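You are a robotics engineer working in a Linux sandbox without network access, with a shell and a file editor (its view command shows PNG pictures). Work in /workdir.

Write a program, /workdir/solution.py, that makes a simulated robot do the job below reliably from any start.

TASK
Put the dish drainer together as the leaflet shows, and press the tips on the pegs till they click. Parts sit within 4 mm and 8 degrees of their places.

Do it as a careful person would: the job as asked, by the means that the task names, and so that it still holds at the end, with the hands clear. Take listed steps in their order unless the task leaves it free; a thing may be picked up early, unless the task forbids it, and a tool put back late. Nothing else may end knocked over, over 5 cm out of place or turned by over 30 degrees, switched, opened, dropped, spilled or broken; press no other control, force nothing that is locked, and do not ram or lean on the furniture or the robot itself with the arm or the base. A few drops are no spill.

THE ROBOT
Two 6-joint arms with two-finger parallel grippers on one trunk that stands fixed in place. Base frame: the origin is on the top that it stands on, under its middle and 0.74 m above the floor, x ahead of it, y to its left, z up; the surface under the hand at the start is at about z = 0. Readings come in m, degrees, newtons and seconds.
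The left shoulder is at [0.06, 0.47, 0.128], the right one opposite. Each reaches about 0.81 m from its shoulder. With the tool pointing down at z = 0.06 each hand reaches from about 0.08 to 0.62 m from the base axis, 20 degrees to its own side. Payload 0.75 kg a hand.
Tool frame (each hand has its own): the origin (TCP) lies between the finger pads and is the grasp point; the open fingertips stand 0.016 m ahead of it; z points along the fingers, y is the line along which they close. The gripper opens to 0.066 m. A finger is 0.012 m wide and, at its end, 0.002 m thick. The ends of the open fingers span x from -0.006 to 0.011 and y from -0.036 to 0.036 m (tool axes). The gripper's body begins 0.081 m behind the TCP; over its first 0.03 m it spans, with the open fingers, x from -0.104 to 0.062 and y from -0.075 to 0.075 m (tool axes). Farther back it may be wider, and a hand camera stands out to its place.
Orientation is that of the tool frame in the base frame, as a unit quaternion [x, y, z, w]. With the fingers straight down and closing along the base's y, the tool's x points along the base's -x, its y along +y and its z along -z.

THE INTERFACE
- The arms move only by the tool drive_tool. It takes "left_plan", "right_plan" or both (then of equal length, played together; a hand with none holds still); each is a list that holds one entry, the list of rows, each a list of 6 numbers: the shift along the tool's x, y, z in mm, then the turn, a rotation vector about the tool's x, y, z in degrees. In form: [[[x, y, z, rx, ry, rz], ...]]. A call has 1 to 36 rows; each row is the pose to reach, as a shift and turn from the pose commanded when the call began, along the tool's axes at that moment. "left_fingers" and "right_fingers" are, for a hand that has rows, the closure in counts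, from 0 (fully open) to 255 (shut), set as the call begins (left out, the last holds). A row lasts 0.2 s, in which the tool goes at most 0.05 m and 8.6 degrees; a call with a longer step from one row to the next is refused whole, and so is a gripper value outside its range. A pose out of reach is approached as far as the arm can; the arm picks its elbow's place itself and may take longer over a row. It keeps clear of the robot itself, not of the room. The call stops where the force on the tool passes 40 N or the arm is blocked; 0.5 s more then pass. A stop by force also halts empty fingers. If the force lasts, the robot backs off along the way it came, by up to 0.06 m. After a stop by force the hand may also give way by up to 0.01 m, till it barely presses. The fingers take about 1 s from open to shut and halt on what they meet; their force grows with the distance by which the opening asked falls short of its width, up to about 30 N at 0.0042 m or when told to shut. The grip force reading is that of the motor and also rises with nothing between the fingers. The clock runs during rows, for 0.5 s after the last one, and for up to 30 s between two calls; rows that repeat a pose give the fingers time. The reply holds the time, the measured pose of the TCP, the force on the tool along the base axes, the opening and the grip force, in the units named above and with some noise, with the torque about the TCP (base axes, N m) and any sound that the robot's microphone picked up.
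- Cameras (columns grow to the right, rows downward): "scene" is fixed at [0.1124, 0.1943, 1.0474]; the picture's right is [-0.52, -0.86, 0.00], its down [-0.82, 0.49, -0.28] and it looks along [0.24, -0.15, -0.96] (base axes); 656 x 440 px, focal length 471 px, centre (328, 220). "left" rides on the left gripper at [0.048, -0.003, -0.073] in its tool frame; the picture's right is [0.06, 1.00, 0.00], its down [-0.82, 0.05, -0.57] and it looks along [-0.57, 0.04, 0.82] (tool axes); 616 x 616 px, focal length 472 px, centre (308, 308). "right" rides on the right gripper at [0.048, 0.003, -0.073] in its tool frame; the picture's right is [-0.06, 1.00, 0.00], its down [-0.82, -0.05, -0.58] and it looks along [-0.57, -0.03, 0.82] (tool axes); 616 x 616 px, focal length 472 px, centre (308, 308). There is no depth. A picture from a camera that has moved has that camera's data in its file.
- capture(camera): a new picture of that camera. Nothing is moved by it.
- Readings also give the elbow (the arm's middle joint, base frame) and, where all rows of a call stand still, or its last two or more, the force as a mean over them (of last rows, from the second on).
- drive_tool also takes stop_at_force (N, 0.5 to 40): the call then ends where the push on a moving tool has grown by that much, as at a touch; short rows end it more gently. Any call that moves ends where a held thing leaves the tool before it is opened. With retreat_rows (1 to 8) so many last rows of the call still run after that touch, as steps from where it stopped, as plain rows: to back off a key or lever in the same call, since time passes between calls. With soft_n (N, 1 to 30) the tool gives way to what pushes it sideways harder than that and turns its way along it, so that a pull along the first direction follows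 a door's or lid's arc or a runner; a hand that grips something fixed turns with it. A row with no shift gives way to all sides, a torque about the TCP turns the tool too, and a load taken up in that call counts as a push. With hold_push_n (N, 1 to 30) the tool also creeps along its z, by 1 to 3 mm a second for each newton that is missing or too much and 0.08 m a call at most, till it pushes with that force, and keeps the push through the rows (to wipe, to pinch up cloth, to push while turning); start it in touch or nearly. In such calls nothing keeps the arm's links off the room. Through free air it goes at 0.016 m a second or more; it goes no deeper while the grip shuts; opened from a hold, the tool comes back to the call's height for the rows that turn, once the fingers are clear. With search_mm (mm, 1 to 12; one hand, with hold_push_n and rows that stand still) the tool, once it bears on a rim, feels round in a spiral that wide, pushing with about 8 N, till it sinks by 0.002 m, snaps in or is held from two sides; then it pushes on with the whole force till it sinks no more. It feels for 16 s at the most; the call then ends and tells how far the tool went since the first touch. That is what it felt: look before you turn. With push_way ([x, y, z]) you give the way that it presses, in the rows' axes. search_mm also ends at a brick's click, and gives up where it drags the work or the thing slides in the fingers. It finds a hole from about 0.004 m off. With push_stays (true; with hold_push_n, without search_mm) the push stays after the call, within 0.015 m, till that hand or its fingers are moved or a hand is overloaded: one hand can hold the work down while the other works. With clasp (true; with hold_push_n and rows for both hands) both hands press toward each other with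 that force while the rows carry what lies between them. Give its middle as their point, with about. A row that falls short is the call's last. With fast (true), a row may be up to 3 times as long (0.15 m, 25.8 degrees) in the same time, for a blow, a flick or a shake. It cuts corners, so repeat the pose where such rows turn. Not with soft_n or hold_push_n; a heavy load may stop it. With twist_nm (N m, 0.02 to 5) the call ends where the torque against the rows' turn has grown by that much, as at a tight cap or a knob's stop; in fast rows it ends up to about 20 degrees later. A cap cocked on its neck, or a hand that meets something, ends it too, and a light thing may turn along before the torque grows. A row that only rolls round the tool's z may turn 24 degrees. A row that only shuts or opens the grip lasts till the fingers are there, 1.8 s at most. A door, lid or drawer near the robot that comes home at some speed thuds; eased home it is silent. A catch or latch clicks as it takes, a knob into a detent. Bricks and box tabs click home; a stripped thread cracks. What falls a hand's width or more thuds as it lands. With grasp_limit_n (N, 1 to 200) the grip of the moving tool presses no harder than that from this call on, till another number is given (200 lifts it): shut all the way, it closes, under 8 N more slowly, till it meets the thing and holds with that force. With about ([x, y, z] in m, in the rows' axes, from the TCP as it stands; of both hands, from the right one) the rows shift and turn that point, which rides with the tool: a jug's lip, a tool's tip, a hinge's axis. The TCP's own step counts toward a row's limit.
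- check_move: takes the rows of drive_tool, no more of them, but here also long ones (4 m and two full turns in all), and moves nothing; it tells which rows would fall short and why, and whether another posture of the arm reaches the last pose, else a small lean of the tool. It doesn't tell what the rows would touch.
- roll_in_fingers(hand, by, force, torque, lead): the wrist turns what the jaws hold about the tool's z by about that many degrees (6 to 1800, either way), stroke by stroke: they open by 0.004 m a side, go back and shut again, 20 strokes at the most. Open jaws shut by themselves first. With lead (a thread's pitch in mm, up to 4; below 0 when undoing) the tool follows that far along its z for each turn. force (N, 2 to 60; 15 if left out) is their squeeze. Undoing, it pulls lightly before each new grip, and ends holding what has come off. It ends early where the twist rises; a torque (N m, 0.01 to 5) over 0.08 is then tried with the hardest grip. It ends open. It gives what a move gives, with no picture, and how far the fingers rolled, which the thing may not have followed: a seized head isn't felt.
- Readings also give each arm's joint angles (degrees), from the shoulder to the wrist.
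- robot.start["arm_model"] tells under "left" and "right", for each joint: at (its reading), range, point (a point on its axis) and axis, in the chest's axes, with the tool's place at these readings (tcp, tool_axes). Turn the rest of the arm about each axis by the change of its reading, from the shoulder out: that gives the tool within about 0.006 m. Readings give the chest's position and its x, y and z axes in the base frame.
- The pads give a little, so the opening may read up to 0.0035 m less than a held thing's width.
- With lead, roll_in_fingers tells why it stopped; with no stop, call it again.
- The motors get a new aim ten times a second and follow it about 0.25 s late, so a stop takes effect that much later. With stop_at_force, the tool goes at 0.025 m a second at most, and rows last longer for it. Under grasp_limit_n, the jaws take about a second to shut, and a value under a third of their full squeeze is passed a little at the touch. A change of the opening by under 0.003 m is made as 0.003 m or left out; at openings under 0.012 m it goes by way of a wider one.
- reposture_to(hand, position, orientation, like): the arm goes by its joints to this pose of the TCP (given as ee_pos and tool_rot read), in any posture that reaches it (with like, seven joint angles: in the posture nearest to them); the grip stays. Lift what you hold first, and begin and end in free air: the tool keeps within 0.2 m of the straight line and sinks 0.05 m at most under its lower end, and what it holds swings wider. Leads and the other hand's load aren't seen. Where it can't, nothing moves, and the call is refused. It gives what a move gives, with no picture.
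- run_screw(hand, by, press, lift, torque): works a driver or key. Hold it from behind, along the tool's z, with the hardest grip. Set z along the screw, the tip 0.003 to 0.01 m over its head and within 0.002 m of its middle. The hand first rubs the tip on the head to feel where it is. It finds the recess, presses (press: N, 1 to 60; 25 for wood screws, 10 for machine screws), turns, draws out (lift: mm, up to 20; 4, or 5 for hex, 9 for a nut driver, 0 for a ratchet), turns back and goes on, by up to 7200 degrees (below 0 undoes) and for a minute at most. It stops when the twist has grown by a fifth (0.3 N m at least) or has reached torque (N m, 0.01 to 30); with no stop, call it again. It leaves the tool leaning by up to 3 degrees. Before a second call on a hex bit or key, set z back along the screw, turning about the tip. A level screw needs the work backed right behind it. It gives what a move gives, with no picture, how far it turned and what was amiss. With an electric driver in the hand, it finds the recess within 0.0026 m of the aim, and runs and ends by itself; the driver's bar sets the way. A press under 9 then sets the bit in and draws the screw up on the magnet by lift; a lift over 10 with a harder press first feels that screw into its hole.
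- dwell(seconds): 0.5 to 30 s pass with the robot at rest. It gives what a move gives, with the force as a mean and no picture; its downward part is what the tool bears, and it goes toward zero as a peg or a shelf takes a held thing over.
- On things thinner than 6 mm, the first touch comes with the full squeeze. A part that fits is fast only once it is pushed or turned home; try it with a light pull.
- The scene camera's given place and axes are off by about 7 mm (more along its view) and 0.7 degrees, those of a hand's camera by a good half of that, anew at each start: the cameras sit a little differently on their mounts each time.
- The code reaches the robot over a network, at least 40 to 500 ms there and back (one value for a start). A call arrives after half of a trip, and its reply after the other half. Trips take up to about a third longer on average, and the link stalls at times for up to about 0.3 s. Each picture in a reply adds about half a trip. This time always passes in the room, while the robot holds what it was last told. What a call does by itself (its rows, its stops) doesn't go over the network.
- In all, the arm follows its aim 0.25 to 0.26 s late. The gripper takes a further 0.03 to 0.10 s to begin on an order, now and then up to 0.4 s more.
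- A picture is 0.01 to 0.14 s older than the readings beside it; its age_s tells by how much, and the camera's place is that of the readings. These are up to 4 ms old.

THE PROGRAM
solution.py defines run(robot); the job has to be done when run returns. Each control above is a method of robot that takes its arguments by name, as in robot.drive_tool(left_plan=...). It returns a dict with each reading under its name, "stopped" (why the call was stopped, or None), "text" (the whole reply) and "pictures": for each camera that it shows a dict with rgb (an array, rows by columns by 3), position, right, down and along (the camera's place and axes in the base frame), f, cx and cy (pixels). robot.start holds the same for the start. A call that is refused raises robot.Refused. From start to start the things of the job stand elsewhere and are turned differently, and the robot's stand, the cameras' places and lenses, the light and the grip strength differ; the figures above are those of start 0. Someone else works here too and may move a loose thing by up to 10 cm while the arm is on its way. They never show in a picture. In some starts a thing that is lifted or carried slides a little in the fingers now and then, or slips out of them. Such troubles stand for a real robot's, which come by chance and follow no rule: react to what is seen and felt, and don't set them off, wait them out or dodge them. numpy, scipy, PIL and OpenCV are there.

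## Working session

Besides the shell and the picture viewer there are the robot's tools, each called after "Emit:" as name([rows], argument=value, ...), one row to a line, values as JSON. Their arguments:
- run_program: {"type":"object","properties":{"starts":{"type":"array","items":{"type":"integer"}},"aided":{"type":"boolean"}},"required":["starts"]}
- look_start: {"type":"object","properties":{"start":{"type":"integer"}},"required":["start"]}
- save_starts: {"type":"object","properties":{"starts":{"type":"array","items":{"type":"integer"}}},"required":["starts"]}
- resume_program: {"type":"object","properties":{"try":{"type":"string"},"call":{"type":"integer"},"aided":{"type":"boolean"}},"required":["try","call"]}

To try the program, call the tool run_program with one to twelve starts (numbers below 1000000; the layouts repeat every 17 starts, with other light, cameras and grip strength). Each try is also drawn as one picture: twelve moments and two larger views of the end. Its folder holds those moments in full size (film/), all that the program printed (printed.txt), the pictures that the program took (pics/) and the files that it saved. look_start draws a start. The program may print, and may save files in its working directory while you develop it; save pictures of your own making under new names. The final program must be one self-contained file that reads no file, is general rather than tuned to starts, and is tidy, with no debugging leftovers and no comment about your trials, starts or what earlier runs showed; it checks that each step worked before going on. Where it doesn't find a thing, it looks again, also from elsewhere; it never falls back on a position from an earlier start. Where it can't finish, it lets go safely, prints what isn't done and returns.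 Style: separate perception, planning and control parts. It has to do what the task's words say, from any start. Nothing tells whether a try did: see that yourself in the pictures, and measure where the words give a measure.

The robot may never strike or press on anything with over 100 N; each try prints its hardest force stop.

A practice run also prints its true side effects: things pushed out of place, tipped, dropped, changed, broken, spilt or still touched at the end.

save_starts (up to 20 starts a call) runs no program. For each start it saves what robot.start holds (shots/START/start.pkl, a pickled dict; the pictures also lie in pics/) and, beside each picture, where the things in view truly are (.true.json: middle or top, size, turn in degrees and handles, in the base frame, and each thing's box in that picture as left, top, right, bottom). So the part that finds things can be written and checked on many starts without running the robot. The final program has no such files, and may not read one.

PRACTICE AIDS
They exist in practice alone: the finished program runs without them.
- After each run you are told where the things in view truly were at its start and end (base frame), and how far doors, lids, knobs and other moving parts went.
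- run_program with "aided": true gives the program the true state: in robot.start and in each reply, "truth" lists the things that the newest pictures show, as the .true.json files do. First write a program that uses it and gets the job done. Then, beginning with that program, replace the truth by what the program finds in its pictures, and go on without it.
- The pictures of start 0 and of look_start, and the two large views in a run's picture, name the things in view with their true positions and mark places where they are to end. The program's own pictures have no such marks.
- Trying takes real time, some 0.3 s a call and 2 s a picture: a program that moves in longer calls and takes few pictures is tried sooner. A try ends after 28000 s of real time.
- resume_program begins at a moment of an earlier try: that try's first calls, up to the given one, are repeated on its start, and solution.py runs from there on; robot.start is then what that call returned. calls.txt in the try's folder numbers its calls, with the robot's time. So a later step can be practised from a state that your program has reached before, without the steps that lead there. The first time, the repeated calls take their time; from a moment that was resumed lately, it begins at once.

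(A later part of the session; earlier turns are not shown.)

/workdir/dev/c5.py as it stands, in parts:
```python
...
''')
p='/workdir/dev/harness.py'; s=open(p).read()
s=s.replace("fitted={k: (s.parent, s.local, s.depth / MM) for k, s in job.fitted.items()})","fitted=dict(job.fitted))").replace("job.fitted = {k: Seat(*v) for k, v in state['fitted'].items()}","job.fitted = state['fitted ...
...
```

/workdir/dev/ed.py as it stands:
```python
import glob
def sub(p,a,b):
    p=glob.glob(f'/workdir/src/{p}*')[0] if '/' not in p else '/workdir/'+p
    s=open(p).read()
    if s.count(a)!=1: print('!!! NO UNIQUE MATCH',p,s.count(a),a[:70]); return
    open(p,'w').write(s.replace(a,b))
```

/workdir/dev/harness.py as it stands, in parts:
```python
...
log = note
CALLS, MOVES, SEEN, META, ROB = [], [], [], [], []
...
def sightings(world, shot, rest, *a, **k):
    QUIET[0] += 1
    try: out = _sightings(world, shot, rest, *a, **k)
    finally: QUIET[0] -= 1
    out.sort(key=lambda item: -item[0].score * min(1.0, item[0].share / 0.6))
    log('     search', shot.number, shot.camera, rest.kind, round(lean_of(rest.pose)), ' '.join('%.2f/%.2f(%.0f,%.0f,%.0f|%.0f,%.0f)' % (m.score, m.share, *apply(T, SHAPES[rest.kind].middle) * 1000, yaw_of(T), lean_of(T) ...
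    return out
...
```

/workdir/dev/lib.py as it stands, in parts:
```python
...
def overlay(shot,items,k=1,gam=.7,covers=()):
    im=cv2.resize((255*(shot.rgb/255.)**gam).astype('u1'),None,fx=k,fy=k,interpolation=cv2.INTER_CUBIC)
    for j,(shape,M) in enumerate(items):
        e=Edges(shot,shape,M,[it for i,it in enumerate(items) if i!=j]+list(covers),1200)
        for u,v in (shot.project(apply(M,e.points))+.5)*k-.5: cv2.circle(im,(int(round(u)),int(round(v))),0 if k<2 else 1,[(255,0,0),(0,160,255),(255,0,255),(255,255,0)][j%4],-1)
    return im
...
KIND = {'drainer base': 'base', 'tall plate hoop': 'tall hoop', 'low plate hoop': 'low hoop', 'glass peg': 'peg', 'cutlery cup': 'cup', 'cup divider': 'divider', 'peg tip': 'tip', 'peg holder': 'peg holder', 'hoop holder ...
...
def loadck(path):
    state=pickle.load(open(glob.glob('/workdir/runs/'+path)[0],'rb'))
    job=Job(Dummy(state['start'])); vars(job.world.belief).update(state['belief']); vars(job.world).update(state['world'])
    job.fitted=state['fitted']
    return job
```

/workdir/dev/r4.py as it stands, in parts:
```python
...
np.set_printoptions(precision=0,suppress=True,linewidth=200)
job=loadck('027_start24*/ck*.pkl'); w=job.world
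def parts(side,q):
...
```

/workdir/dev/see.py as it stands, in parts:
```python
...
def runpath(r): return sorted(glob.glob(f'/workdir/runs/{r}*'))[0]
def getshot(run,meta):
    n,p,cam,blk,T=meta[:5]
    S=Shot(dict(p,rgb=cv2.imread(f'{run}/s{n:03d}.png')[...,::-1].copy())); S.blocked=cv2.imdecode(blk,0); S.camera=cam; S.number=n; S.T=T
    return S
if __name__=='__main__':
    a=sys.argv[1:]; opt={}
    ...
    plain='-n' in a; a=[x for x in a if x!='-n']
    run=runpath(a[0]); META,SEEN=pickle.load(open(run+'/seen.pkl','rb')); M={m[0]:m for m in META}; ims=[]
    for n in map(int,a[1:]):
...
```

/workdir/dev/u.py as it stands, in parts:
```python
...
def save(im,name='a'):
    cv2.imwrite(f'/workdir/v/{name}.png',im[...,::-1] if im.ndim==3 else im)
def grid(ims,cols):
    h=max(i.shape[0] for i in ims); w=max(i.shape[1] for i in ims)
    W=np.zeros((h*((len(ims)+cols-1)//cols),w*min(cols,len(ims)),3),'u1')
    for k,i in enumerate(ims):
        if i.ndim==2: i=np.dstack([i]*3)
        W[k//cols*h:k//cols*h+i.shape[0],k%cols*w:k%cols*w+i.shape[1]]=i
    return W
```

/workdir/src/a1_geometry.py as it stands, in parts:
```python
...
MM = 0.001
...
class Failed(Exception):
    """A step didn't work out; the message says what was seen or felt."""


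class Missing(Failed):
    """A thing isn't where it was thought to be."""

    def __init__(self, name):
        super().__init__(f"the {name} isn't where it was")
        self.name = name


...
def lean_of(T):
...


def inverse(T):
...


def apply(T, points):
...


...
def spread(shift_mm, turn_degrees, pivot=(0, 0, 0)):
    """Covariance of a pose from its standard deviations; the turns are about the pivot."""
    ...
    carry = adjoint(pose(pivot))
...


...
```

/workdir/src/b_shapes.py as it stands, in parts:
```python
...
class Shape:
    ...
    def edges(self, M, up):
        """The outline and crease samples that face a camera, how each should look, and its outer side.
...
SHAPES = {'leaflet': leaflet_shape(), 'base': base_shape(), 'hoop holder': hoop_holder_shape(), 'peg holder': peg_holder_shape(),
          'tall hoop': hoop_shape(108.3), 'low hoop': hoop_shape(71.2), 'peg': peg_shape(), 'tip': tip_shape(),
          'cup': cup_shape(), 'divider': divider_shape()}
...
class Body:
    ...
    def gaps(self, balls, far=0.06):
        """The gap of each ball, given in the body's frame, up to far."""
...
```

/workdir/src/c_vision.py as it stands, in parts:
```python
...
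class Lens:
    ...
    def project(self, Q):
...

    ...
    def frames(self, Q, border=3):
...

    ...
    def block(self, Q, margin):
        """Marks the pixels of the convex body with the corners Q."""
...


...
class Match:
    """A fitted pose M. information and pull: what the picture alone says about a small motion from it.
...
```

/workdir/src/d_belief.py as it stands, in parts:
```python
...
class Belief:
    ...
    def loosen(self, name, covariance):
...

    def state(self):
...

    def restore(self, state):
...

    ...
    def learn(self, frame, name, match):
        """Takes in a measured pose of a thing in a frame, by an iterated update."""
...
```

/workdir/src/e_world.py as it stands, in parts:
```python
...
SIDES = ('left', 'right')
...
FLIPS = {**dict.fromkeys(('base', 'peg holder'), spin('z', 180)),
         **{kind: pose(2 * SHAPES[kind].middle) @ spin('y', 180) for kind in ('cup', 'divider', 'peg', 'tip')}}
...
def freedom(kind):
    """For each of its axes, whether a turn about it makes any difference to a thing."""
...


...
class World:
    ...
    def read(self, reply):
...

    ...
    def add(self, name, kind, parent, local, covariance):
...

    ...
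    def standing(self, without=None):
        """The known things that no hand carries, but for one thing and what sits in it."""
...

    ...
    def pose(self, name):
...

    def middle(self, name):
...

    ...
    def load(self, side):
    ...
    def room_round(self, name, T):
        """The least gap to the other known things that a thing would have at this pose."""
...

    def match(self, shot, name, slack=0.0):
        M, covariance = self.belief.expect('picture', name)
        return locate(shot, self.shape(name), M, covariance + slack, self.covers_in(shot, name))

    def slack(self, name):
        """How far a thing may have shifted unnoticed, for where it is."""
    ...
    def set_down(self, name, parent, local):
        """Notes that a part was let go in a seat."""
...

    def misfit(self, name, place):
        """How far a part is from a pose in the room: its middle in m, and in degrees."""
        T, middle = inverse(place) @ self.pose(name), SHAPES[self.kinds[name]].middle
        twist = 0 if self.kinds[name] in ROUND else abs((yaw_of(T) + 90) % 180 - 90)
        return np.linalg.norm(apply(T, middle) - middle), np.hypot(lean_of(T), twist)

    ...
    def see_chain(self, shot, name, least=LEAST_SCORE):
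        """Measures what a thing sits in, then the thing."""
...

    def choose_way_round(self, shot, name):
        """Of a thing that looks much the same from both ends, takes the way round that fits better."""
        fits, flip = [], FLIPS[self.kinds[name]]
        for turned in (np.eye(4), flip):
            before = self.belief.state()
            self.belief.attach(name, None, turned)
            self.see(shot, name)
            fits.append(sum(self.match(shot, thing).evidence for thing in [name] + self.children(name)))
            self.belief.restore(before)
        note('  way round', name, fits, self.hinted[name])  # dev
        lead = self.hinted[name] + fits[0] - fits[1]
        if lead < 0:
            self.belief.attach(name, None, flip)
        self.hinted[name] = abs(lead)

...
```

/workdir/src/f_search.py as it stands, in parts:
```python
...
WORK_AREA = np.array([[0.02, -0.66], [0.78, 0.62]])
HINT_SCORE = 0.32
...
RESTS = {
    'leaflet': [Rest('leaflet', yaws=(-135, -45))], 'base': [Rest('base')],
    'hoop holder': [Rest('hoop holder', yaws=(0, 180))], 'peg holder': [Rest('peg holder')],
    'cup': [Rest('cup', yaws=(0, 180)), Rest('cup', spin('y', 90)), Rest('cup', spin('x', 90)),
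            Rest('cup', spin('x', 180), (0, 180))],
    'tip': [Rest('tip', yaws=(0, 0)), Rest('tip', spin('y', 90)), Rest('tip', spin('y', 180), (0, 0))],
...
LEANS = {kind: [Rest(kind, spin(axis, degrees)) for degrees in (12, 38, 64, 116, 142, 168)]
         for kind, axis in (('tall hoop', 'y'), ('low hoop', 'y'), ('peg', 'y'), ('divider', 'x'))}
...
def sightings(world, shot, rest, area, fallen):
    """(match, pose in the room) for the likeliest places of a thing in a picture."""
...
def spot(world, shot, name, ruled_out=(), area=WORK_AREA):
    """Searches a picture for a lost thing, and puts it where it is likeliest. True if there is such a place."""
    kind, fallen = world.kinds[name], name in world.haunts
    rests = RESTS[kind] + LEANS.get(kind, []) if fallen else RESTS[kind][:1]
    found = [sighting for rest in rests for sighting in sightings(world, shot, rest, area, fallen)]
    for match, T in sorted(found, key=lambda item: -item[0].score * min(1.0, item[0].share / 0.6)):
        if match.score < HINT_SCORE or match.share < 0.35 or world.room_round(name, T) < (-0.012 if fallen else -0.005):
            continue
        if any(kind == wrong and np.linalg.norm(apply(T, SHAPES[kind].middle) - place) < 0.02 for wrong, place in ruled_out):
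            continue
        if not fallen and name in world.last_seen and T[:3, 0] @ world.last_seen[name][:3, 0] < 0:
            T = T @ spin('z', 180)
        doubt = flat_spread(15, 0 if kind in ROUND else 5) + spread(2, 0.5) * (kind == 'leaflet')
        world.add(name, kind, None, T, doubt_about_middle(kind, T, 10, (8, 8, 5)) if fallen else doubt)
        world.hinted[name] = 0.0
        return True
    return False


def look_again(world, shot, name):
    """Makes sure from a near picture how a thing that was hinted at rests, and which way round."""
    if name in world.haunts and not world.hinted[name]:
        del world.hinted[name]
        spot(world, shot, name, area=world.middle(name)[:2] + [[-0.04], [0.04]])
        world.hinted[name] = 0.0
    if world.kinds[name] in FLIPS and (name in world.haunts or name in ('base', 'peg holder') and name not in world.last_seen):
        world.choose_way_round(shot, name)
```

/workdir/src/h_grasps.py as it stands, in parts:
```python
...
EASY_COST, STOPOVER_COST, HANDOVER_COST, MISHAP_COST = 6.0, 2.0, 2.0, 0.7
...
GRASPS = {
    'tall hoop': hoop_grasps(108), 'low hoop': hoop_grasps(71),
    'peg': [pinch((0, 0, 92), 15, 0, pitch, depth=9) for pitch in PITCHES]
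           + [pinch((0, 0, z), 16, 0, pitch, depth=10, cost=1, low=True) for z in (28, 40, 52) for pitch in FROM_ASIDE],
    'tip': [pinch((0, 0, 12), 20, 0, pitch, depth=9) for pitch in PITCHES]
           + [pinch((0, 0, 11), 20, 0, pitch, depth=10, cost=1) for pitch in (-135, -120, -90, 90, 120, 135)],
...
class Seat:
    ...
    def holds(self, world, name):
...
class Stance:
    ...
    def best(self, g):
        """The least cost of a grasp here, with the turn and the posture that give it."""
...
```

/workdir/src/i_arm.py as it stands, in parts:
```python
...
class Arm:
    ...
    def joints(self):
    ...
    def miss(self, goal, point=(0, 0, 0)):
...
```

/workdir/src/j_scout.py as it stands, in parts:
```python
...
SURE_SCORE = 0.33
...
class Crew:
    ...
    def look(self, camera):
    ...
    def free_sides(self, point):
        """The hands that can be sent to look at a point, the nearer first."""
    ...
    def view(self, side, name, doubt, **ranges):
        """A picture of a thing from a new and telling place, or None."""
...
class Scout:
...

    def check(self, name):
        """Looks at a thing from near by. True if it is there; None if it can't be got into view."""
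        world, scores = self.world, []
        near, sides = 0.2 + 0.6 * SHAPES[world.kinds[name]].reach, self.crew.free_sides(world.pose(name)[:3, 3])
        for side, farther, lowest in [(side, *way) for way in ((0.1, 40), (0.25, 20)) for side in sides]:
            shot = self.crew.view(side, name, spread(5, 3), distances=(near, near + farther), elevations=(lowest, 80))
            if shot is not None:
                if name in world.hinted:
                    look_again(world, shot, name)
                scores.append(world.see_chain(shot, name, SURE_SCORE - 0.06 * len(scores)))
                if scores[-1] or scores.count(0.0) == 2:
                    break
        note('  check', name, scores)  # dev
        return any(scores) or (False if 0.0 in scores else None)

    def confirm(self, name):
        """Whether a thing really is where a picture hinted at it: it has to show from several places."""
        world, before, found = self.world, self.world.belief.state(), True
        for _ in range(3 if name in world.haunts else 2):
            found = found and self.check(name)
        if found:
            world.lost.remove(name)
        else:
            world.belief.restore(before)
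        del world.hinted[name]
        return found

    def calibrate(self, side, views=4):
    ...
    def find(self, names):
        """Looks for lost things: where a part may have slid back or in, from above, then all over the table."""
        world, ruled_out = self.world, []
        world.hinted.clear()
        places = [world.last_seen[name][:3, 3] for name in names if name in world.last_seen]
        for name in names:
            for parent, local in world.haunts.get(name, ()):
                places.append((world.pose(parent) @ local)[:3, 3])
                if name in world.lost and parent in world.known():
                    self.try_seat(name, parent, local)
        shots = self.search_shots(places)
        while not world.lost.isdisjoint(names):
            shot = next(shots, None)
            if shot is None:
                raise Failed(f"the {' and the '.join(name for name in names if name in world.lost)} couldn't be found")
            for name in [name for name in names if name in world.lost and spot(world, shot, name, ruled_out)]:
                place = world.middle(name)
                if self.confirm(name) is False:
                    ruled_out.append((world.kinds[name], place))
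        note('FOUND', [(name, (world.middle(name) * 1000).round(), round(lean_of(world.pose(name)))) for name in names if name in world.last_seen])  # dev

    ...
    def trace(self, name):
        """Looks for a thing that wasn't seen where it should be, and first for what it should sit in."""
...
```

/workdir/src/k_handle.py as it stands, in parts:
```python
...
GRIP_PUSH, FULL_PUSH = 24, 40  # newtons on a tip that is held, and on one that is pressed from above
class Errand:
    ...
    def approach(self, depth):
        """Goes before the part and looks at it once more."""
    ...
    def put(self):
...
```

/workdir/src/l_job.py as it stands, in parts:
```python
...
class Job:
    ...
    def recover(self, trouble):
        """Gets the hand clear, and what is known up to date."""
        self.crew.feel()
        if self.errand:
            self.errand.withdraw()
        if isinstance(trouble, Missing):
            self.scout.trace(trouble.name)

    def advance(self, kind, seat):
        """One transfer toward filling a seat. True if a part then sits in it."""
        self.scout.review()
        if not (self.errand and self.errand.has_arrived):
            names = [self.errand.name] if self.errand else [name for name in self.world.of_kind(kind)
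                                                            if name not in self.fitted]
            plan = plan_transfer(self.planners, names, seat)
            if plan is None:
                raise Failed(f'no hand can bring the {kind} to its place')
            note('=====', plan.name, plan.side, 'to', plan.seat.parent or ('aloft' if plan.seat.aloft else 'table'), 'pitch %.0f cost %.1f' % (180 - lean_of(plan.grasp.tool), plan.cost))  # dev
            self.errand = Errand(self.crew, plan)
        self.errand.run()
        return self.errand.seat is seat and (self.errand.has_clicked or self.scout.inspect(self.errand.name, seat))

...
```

```bash
cd /workdir && mkdir -p old/c8a && cp src/*.py old/c8a/
cd dev && cat > /tmp/e.py <<'EOF'
from ed import sub
sub('k_', '''GRIP_PUSH, FULL_PUSH = 24, 40  # newtons on a tip that is held, and on one that is pressed from above
''', '''GRIP_PUSH, FULL_PUSH = 24, 40  # newtons on a tip that is held, and on one that is pressed from above
WELL_ON = 0.005  # a tip that stands higher than this over its seat is only perched on its stud
''')
sub('k_', '''        return (self.seat.parent is not None and self.belief.parent[self.name] == self.seat.parent
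                and (self.snaps or self.seat.holds(self.world, self.name)))
''', '''        if self.seat.parent is None or self.belief.parent[self.name] != self.seat.parent:
            return False
        return self.has_clicked or self.seat.holds(self.world, self.name, (WELL_ON + MM, 10) if self.snaps else TOLERANCE)
''')
sub('h_', '''    def holds(self, world, name):
        shift, degrees = world.misfit(name, self.pose(world))
        return shift < 0.004 and degrees < 7
''', '''    def holds(self, world, name, tolerance=TOLERANCE):
        return all(np.less(world.misfit(name, self.pose(world)), tolerance))
''')
sub('h_', '''EASY_COST, STOPOVER_COST''', '''TOLERANCE = (0.004, 7)  # how near to its seat a part has to be, in m and degrees
EASY_COST, STOPOVER_COST''')
sub('k_', '''        for _ in range(3):
            if not self.has_clicked:
                self.press_from_above()
        if not self.has_clicked:
            raise Failed(f"the {self.name} doesn't click")
        self.world.set_down(self.name, self.seat.parent, self.seat.local)

    def start_on_stud(self):
''', '''        for _ in range(3):
            if not self.has_clicked:
                self.look_at_tip()
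                self.press_from_above()
        if not self.has_clicked:
            raise Failed(f"the {self.name} doesn't click")
        self.world.set_down(self.name, self.seat.parent, self.seat.local)

    def start_on_stud(self):
        """Presses the tip till it clicks or is well on. One that catches on the stud is lifted and set anew."""
''')
sub('k_', '''                if self.height < rim - 0.002 and np.linalg''', '''                if self.height < WELL_ON and np.linalg''')
sub('k_', '''    def press_from_above(self):
        """Presses on the tip's top with the shut fingertips, the tool leaning as it did to hold it."""
        world, arm, held = self.world, self.arm, inverse(self.grasp.tool)
        self.belief.loosen(self.seat.parent, world.slack(self.seat.parent) / 2)
        self.belief.loosen(self.name, spread((0.5, 0.5, 4), 0))
        if not any([world.see_chain(self.crew.look(side), self.name) for side in SIDES]):
            raise Missing(self.name)
''', '''    def look_at_tip(self):
        world = self.world
        self.belief.loosen(self.seat.parent, world.slack(self.seat.parent) / 2)
        self.belief.loosen(self.name, spread((0.5, 0.5, 4), 6 * freedom('tip')))
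        if not any([world.see_chain(self.crew.look(side), self.name) for side in SIDES]):
            raise Missing(self.name)
        if not self.has_arrived:
            raise Failed(f'the {self.name} is only perched on its peg')

    def press_from_above(self):
        """Presses on the tip's top with the shut fingertips, the tool leaning as it did to hold it."""
        arm, held = self.arm, inverse(self.grasp.tool)
''')
sub('k_', '''        arm, drift = self.arm, np.zeros(2)
''', '''        arm, drift, heights = self.arm, np.zeros(2), []
''')
sub('k_', '''            on_rim = force >= 12 and miss[2] > self.seat.depth - 0.002
''', '''            heights.append(miss[2])
            caught = force >= 12 and miss[2] > np.clip(heights[0] - 0.0015, WELL_ON - MM, self.seat.depth - 0.002)
''')
sub('k_', '''self.has_clicked or on_rim or astray''', '''self.has_clicked or caught or astray''')
sub('k_', '''        world.haunts[name] = world.haunts.get(name, [(origin.parent, origin.local)])[:1] + [(self.seat.parent, self.seat.local)]
        if giver:
            world.claims[giver] = [self.belief.joints(giver)]
        self.approach(origin.depth)
''', '''        if giver:
            world.claims[giver] = [self.belief.joints(giver)]
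        self.approach(origin.depth)
        world.haunts[name] = world.haunts.get(name, [(origin.parent, origin.local)])[:1] + [(self.seat.parent, self.seat.local)]
''')
EOF
PYTHONPATH=. python /tmp/e.py; grep -E "^(DROP|FOUND|TRUTH|     search .* (scene|left|right) .* (90|0) )" ../runs/028_start[12]/log.txt -h | grep -vE "leaflet|holder|search .* base" | awk '{ if ($1=="search") printf "%s ", $2; else print "\n" $0 }' | cut -c1-150 | grep -v "^$"; cat ../runs/028_start1/../028_start2/printed.txt | head -3
```

```text
FOUND []
15 15 15 15 
FOUND []
DROP hoop 4 call 157 [251. 175. 282.]
58 59 60 61 
FOUND [('hoop 4', array([216., -51.,  51.]), 26)]
TRUTH []
69 70 71 72 
FOUND [('hoop 4', array([134.,  -3.,  22.]), 12)]
TRUTH []
DROP hoop 2 call 228 [462. 294. 239.]
85 86 87 88 
FOUND [('hoop 2', array([208., -38.,  30.]), 25)]
TRUTH []
DROP divider call 388 [ 554. -238.  446.]
128 129 
FOUND [('divider', array([ 618., -234.,   -1.]), 90)]
TRUTH [('cup divider', [0.621, -0.224, 0.002], 72.0)]
DROP tip 1 call 532 [199.  28. 142.]
DROP tip 3 call 554 [ 407. -117.   15.]
176 176 177 177 
FOUND [('tip 3', array([ 408., -115.,    8.]), 0)]
TRUTH [('peg tip', [0.41, -0.109, 0.011], -77.0)]
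DROP tip 2 call 634 [ 374. -104.  150.]
196 196 197 197 
FOUND [('tip 2', array([ 469., -159.,   27.]), 84)]
TRUTH [('peg tip', [0.472, -0.152, 0.028], 128.0)]
FOUND []
13 13 13 13 
FOUND []
DROP hoop 4 call 150 [359. 318. 127.]
60 61 62 63 
FOUND [('hoop 4', array([ 639., -515.,   77.]), 13)]
TRUTH []
DROP cup call 242 [350. 123.  79.]
DROP divider call 318 [ 426. -235.  169.]
103 104 109 110 
FOUND [('divider', array([ 374., -264.,   -1.]), 90)]
TRUTH [('cup divider', [0.371, -0.266, 0.002], -18.0)]
DROP peg 2 call 402 [ 451. -179.  229.]
FOUND [('peg 2', array([ 221., -515.,   -3.]), 90)]
TRUTH []
DROP tip 3 call 591 [274. 119. 147.]
Setback: the hoop 4 has left the fingers.
Setback: the hoop 4 isn't where it was.
Setback: the hoop 4 isn't where it was.
```

```bash
cd /workdir/dev && cat > fl.py <<'EOF'
from see import *
import time
def frozen(run,n,base=None,without=None):
    """world as believed at picture n"""
    run=runpath(run); META,_=pickle.load(open(run+'/seen.pkl','rb')); m={x[0]:x for x in META}[n]
    job=loadck(run.split('/')[-1]+'/'+sorted(glob.glob(run+'/ck*.pkl'))[0].split('/')[-1]); w=job.world
    S=getshot(run,m)
    for name in w.kinds:
        if name in m[7] and name!=without: w.add(name,m[7][name][0],None,m[7][name][1],spread(.5,.1))
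        else: w.add(name,w.kinds[name],None,pose((0,0,-1)),spread(.5,.1)); w.lost.add(name)
    for s in SIDES: w.belief.angles[s]=m[8][s][0]-w.belief.offsets[s]; w.gaps[s]=m[8][s][1]
    w.belief.put('picture',None,m[4],spread(1.2,.25))
    return job,w,S,m
if __name__=='__main__':
    run=sys.argv[1]; ims=[]
    for n in map(int,sys.argv[3:]):
        job,w,S,m=frozen(run,n,without=sys.argv[2])
        print(n,[(t['name'][:10],t['centre'],t['yaw']) for t in m[6] or () if KIND.get(t['name'])==w.kinds[sys.argv[2]]])
        ims.append((255*(S.rgb/255.)**.7).astype('u1'))
    save(grid(ims,2))
EOF
python fl.py 028_start1 "hoop 4" 58 59 69 85
```

```text
58 [('low plate ', [0.31, 0.198, 0.003], 100.0), ('low plate ', [0.453, 0.302, 0.054], -87.0)]
59 [('low plate ', [0.31, 0.198, 0.003], 100.0), ('low plate ', [0.453, 0.302, 0.054], -87.0)]
69 [('low plate ', [0.31, 0.198, 0.003], 100.0), ('low plate ', [0.453, 0.302, 0.054], -87.0)]
85 [('low plate ', [0.31, 0.198, 0.003], 100.0), ('low plate ', [0.552, 0.246, 0.03], -175.0)]
```

View /workdir/v/a.png

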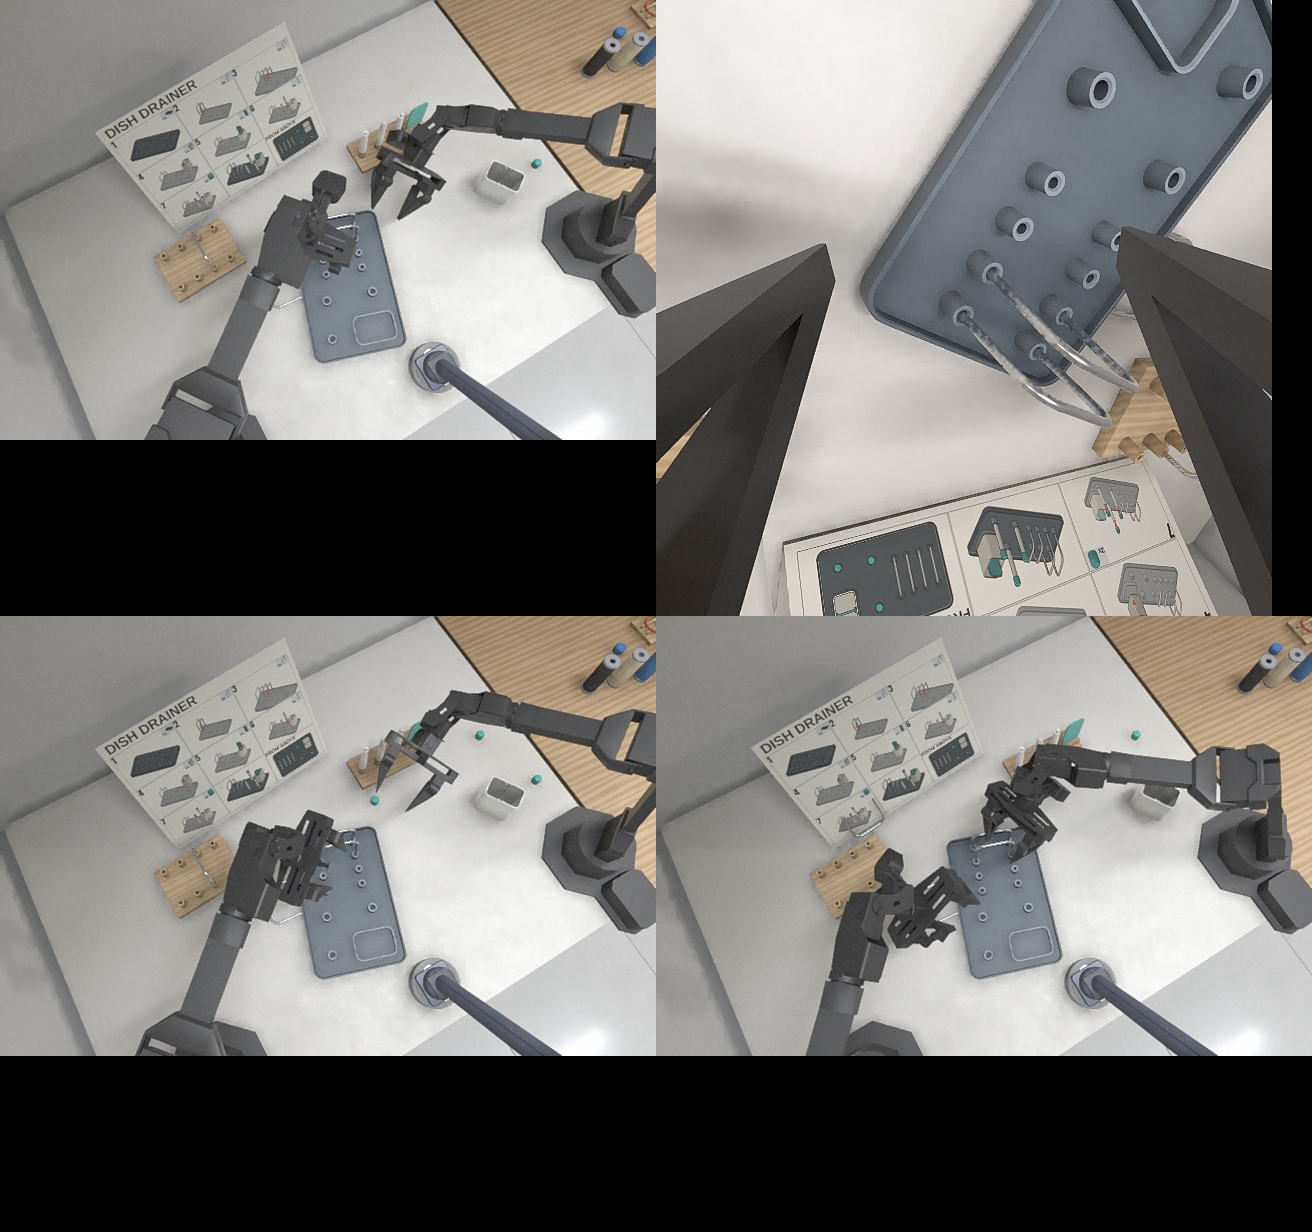

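```bash
cd /workdir/dev && cat > /tmp/e.py <<'EOF'
from ed import sub
sub('a1_', '''    """A step didn't work out; the message says what was seen or felt."""


class Missing(Failed):
    """A thing isn't where it was thought to be."""

    def __init__(self, name):
        super().__init__(f"the {name} isn't where it was")
        self.name = name
''', '''    """A step didn't work out. The message says what was seen or felt; suspect: a thing to look at again."""

    def __init__(self, message, suspect=None):
        super().__init__(message)
        self.suspect = suspect


class Missing(Failed):
    def __init__(self, name):
        super().__init__(f"the {name} isn't where it was", name)
''')
sub('l_', '''        if isinstance(trouble, Missing):
            self.scout.trace(trouble.name)
''', '''        if trouble.suspect:
            self.scout.trace(trouble.suspect)
''')
sub('l_', '''to its place')''', '''to its place', names[0])''')
sub('e_', '''    def match(self, shot, name, slack=0.0):
''', '''    def unexplained(self, shot, name):
        """The picture without the leaflet's print and the edges of the other known things."""
        shot, back = copy.copy(shot), inverse(self.pose('picture'))
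        shot.blocked, shot.fields = shot.blocked.copy(), {}
        for thing in self.standing(name):
            shape, M = self.shape(thing), back @ self.pose(thing)
            i = shape.edges(M, shot.up)[0]
            Q = apply(M, shape.points[i, None] + shape.tangents[i, None] * shape.span[i, None, None] * [[-0.5], [0.5]])
            Q = Q[shot.frames(Q).any(1) & (Q[..., 2] > 0.02).all(1)]
            if thing == 'leaflet':
                shot.block(apply(M, shape.vertices), 2)
            if len(Q):
                margin = 1 + 1.5 * MM * shot.f / np.median(Q[..., 2])
                cv2.polylines(shot.blocked, shot.project(Q).round().astype(np.int32), False, 1, int(2 * margin) + 1)
        return shot

    def match(self, shot, name, slack=0.0):
''')
sub('e_', '''    def misfit(self, name, place):
''', '''    def ground(self, name):
        """A fallen part that seems to reach down to about the table touches it."""
        T, vertices = self.pose(name), SHAPES[self.kinds[name]].vertices
        heights = apply(T, vertices)[:, 2]
        low = heights < heights.min() + 1.2 * MM
        if heights.min() < 0.005:
            rise = np.r_[T[2, :3], np.cross(vertices[low].mean(0), T[2, :3])] / (0.5 * MM)
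            self.belief.learn(None, name, Match(T, np.outer(rise, rise), -rise * heights[low].mean() / (0.5 * MM)))

    def misfit(self, name, place):
''')
sub('f_', '''    rests = RESTS[kind] + LEANS.get(kind, []) if fallen else RESTS[kind][:1]
    found = [sighting for rest in rests for sighting in sightings(world, shot, rest, area, fallen)]
    for match, T in sorted(found, key=lambda item: -item[0].score * min(1.0, item[0].share / 0.6)):
''', '''    world.hinted.pop(name, None)
    rests = RESTS[kind][:1]
    if fallen:
        shot, rests = world.unexplained(shot, name), RESTS[kind] + LEANS.get(kind, []) * (shot.camera in SIDES)
    found = [sighting for rest in rests for sighting in sightings(world, shot, rest, area, fallen)]
    for match, T in sorted(found, key=lambda item: -item[0].evidence):
''')
s=open('/workdir/src/f_search.py').read()
open('/workdir/src/f_search.py','w').write(s[:s.index('\n\ndef look_again')])
sub('j_', '''    def check(self, name):
        """Looks at a thing from near by. True if it is there; None if it can't be got into view."""
        world, scores = self.world, []
        near, sides = 0.2 + 0.6 * SHAPES[world.kinds[name]].reach, self.crew.free_sides(world.pose(name)[:3, 3])
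        for side, farther, lowest in [(side, *way) for way in ((0.1, 40), (0.25, 20)) for side in sides]:
            shot = self.crew.view(side, name, spread(5, 3), distances=(near, near + farther), elevations=(lowest, 80))
            if shot is not None:
                if name in world.hinted:
                    look_again(world, shot, name)
                scores.append(world.see_chain(shot, name, SURE_SCORE - 0.06 * len(scores)))
                if scores[-1] or scores.count(0.0) == 2:
                    break
''', '''    def near_shots(self, name):
        """Pictures of a thing from near by, with each free hand."""
        world = self.world
        near, sides = 0.2 + 0.6 * SHAPES[world.kinds[name]].reach, self.crew.free_sides(world.pose(name)[:3, 3])
        for side, farther, lowest in [(side, *way) for way in ((0.1, 40), (0.25, 20)) for side in sides]:
            shot = self.crew.view(side, name, spread(5, 3), distances=(near, near + farther), elevations=(lowest, 80))
            if shot is not None:
                yield shot

    def check(self, name):
        """Looks at a thing from near by. True if it is there; None if it can't be got into view."""
        world, scores = self.world, []
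        for shot in self.near_shots(name):
            if name in world.hinted and name in world.haunts:
                shot = world.unexplained(shot, name)
            if name in world.hinted and world.may_be_reversed(name):
                world.choose_way_round(shot, name)
            scores.append(world.see_chain(shot, name, SURE_SCORE - 0.06 * len(scores)))
            if scores[-1] or scores.count(0.0) == 2:
                break
''')
sub('e_', '''    def choose_way_round(self, shot, name):
''', '''    def may_be_reversed(self, name):
        if name in self.haunts:
            return self.kinds[name] in FLIPS
        return name in ('base', 'peg holder') and name not in self.last_seen

    def choose_way_round(self, shot, name):
''')
sub('j_', '''        world, before, found = self.world, self.world.belief.state(), True
        for _ in range(3 if name in world.haunts else 2):
            found = found and self.check(name)
        if found:
            world.lost.remove(name)
        else:
            world.belief.restore(before)
        del world.hinted[name]
        return found
''', '''        world, before, fallen, found = self.world, self.world.belief.state(), name in self.world.haunts, True
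        if fallen:
            shot = next(self.near_shots(name), None)
            found = shot and spot(world, shot, name, area=world.middle(name)[:2] + [[-0.04], [0.04]])
        for _ in range(2 + fallen):
            found = found and self.check(name)
        if found and fallen:
            world.ground(name)
        if found:
            world.lost.remove(name)
        else:
            world.belief.restore(before)
        world.hinted.pop(name, None)
        return found
''')
sub('j_', '''            if shot is None:
                raise Failed(f"the {' and the '.join(name for name in names if name in world.lost)} couldn't be found")
''', '''            if shot is None:
                missing = [name for name in names if name in world.lost]
                world.haunts = {name: [] for name in missing if world.kinds[name] in GRASPS} | world.haunts
                raise Failed(f"the {' and the '.join(missing)} couldn't be found")
''')
sub('dev/harness.py', '''    out.sort(key=lambda item: -item[0].score * min(1.0, item[0].share / 0.6))
''', '''    out.sort(key=lambda item: -item[0].evidence)
''')
sub('dev/harness.py', """' '.join('%.2f/%.2f(%.0f,%.0f,%.0f|%.0f,%.0f)' % (m.score, m.share,""", """' '.join('%.0f:%.2f/%.2f(%.0f,%.0f,%.0f|%.0f,%.0f)' % (m.evidence, m.score, m.share,""")
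EOF
PYTHONPATH=. python /tmp/e.py; python --version; cat > f2.py <<'EOF'
from fl import *
run,name=sys.argv[1:3]; ims=[]
for n in map(int,sys.argv[3:]):
    job,w,S,m=frozen(run,n,without=name); kind=w.kinds[name]; t=time.time()
    U=w.unexplained(S,name)
    rests=RESTS[kind]+LEANS.get(kind,[])*(S.camera in SIDES)
    found=sorted([s for r in rests for s in sightings(w,U,r,WORK_AREA,True)],key=lambda s:-s[0].evidence)
    ok=[(a,T) for a,T in found if a.score>=HINT_SCORE and a.share>=.35 and w.room_round(name,T)>-.012]
    print(n,S.camera,'%.0fs'%(time.time()-t),' '.join('%.0f:%.2f/%.2f(%.0f,%.0f,%.0f|%.0f)'%(a.evidence,a.score,a.share,*apply(T,SHAPES[kind].middle)*1000,lean_of(T)) for a,T in ok[:4]),'TRUE',[t['centre'] for t in m[6] or () if KIND.get(t['name'])==kind])
    im=overlay(S,[(SHAPES[kind],a.M) for a,T in ok[:2]]); im[U.blocked>0]=im[U.blocked>0]//2+np.array([0,60,0],'u1'); ims.append(im)
save(grid(ims,2))
EOF
python f2.py 028_start1 "hoop 4" 58 59 69 85
```

```text
Python 3.13.15
58 scene 1s 46:0.55/1.00(530,-568,6|89) 46:0.57/0.98(685,-574,3|90) 34:0.48/1.00(507,-570,5|91) 29:0.55/0.67(730,-575,3|91) TRUE [[0.31, 0.198, 0.003], [0.453, 0.302, 0.054]]
59 right 3s 96:0.92/0.48(519,-22,42|53) 82:0.88/0.48(541,28,22|54) 71:0.65/0.48(524,-70,38|50) 59:0.55/0.73(517,-48,41|47) TRUE [[0.31, 0.198, 0.003], [0.453, 0.302, 0.054]]
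69 scene 1s 40:0.63/0.62(251,-563,5|89) 40:0.54/0.96(688,-575,-0|90) 37:0.53/0.79(213,-563,4|89) 21:0.42/0.69(203,-498,3|89) TRUE [[0.31, 0.198, 0.003], [0.453, 0.302, 0.054]]
85 scene 1s 48:0.56/1.00(417,-568,1|88) 43:0.53/1.00(505,-568,6|91) 43:0.53/1.00(448,-569,1|88) 34:0.50/0.93(688,-575,-1|88) TRUE [[0.31, 0.198, 0.003], [0.552, 0.246, 0.03]]
```

View /workdir/v/a.png

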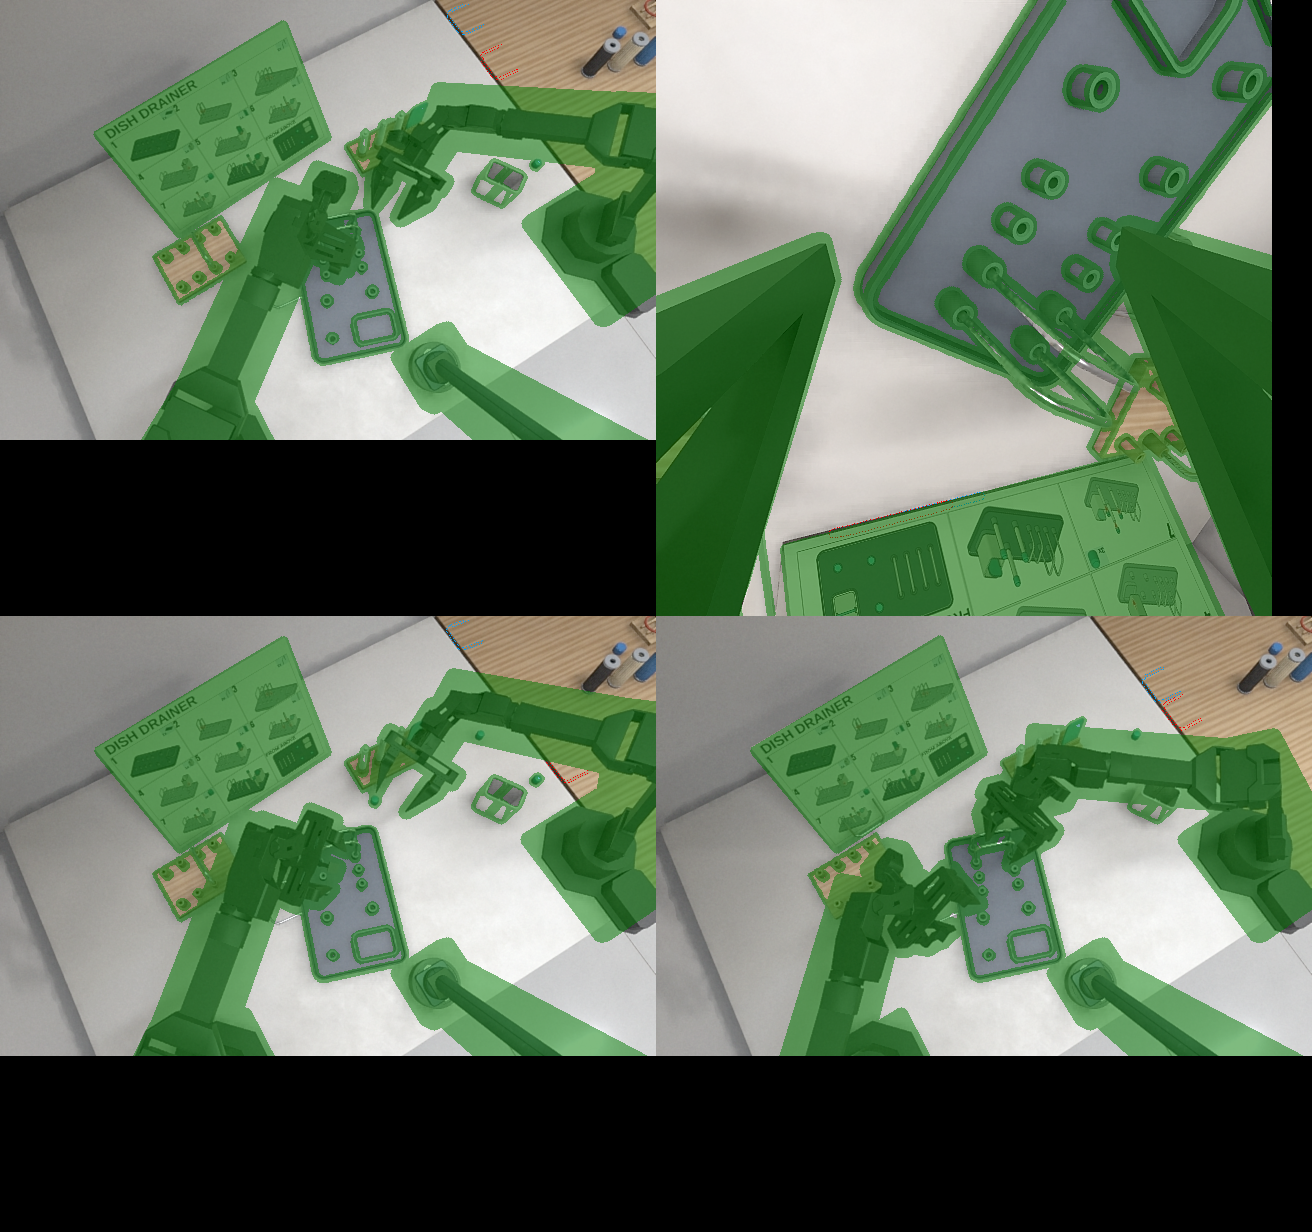

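```bash
cd /workdir/dev && cat > /tmp/e.py <<'EOF'
from ed import sub
sub('j_', '''            shot = next(shots, None)
            if shot is None:
''', '''            shot, area = next(shots, (None, None))
            if shot is None:
''')
sub('j_', '''spot(world, shot, name, ruled_out)]''', '''spot(world, shot, name, area, ruled_out)]''')
sub('j_', '''spot(world, shot, name, area=world.middle(name)[:2] + [[-0.04], [0.04]])''', '''spot(world, shot, name, area_round([world.middle(name)], 0.04))''')
sub('j_', '''        """Pictures that cover more and more of the table, round some places first."""''', '''        """Pictures, each with the area to search in it: more and more of the table, round some places first."""''')
sub('j_', '''                yield shot

    def trace''', '''                yield shot, area_round(places, 0.12 + 0.025 * count) if places else WORK_AREA

    def trace''')
sub('f_', '''def spot(world, shot, name, ruled_out=(), area=WORK_AREA):''', '''def spot(world, shot, name, area, ruled_out=()):''')
sub('f_', '''def in_plain_view(''', '''def area_round(places, margin):
    return np.clip([np.min(places, 0)[:2] - margin, np.max(places, 0)[:2] + margin], *WORK_AREA)


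def in_plain_view(''')
EOF
PYTHONPATH=. python /tmp/e.py; cat > sl2.py <<'EOF'
import sys,re,glob,numpy as np
out=[]
for f in sorted(sum([glob.glob(f'/workdir/runs/{r}*/log.txt') for r in sys.argv[1:]],[])):
    on=False
    for l in open(f):
        if l.startswith('====='): name=l.split()[1]; on=False
        if l.startswith('  closed'): on=True; best=(0,'')
        if on and l.startswith('     pic') and name in l and 'holder' not in l:
            m=re.search(r'score (\S+).*\[([^\]]*)\] \[([^\]]*)\]',l); d=np.array(m.group(2).split(),float); r=np.array(m.group(3).split(),float)
            if float(m.group(1))>.35: best=max(best,(np.linalg.norm(r),'d %s r %s'%(d.round(1),r.round(1))))
        if on and l.startswith('  over'): on=False; out.append((best[0],f.split('/')[-2],name,best[1]))
out.sort(reverse=True); print(len(out), np.percentile([o[0] for o in out],[50,90,99]))
for o in out[:16]: print('%.1f'%o[0],*o[1:])
EOF
python sl2.py 019 021 022 027 029
```

```text
421 [1.1326959  2.89152209 6.40907165]
8.1 021_start17 hoop d [-8.4 -4.1  2.5] r [-5.2  5.1 -3.5]
6.9 019_start11 hoop d [ 2.4  8.2 -3.4] r [ 6.7 -1.2  0.8]
6.7 022_start12 tip d [0.9 0.2 0.4] r [-0.6  6.7  0. ]
6.7 029_start32 tip d [ 1.8 -0.9  7.2] r [-1.8 -6.4 -0. ]
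6.6 027_start27 hoop d [-3.4 -8.2  3.6] r [-4.4  2.  -4.5]
5.5 029_start40 cup d [ -2.   -9.4 -15.4] r [-5.5  0.7  0.4]
5.2 021_start13 hoop d [-6.4  1.6  0.3] r [-0.1  5.2 -0.4]
4.6 029_start32 hoop d [ 5.2 -4.9  1.6] r [-2.6 -3.2 -2. ]
4.5 019_start11 hoop d [1.2 6.3 0.3] r [ 4.5 -0.6 -0.1]
4.4 029_start36 hoop d [-4.6 -7.9  2.2] r [-4.   1.6  0.5]
4.2 029_start31 hoop d [-0.1 -6.   1.7] r [-3.9 -1.2 -0.8]
4.1 021_start14 tip d [-1.  -0.   0.3] r [-0.1  4.1  0. ]
4.1 019_start7 hoop d [-0.9 -4.9  2.7] r [-3.7  1.1  1.4]
4.0 021_start18 hoop d [2.6 4.6 0. ] r [ 3.8 -1.4  0. ]
4.0 021_start14 hoop d [-0.7 -7.4  1.1] r [-3.9  0.2 -1.2]
3.9 021_start3 hoop d [ 4.6 -0.7  0.5] r [-0.8 -3.8  0.4]
```

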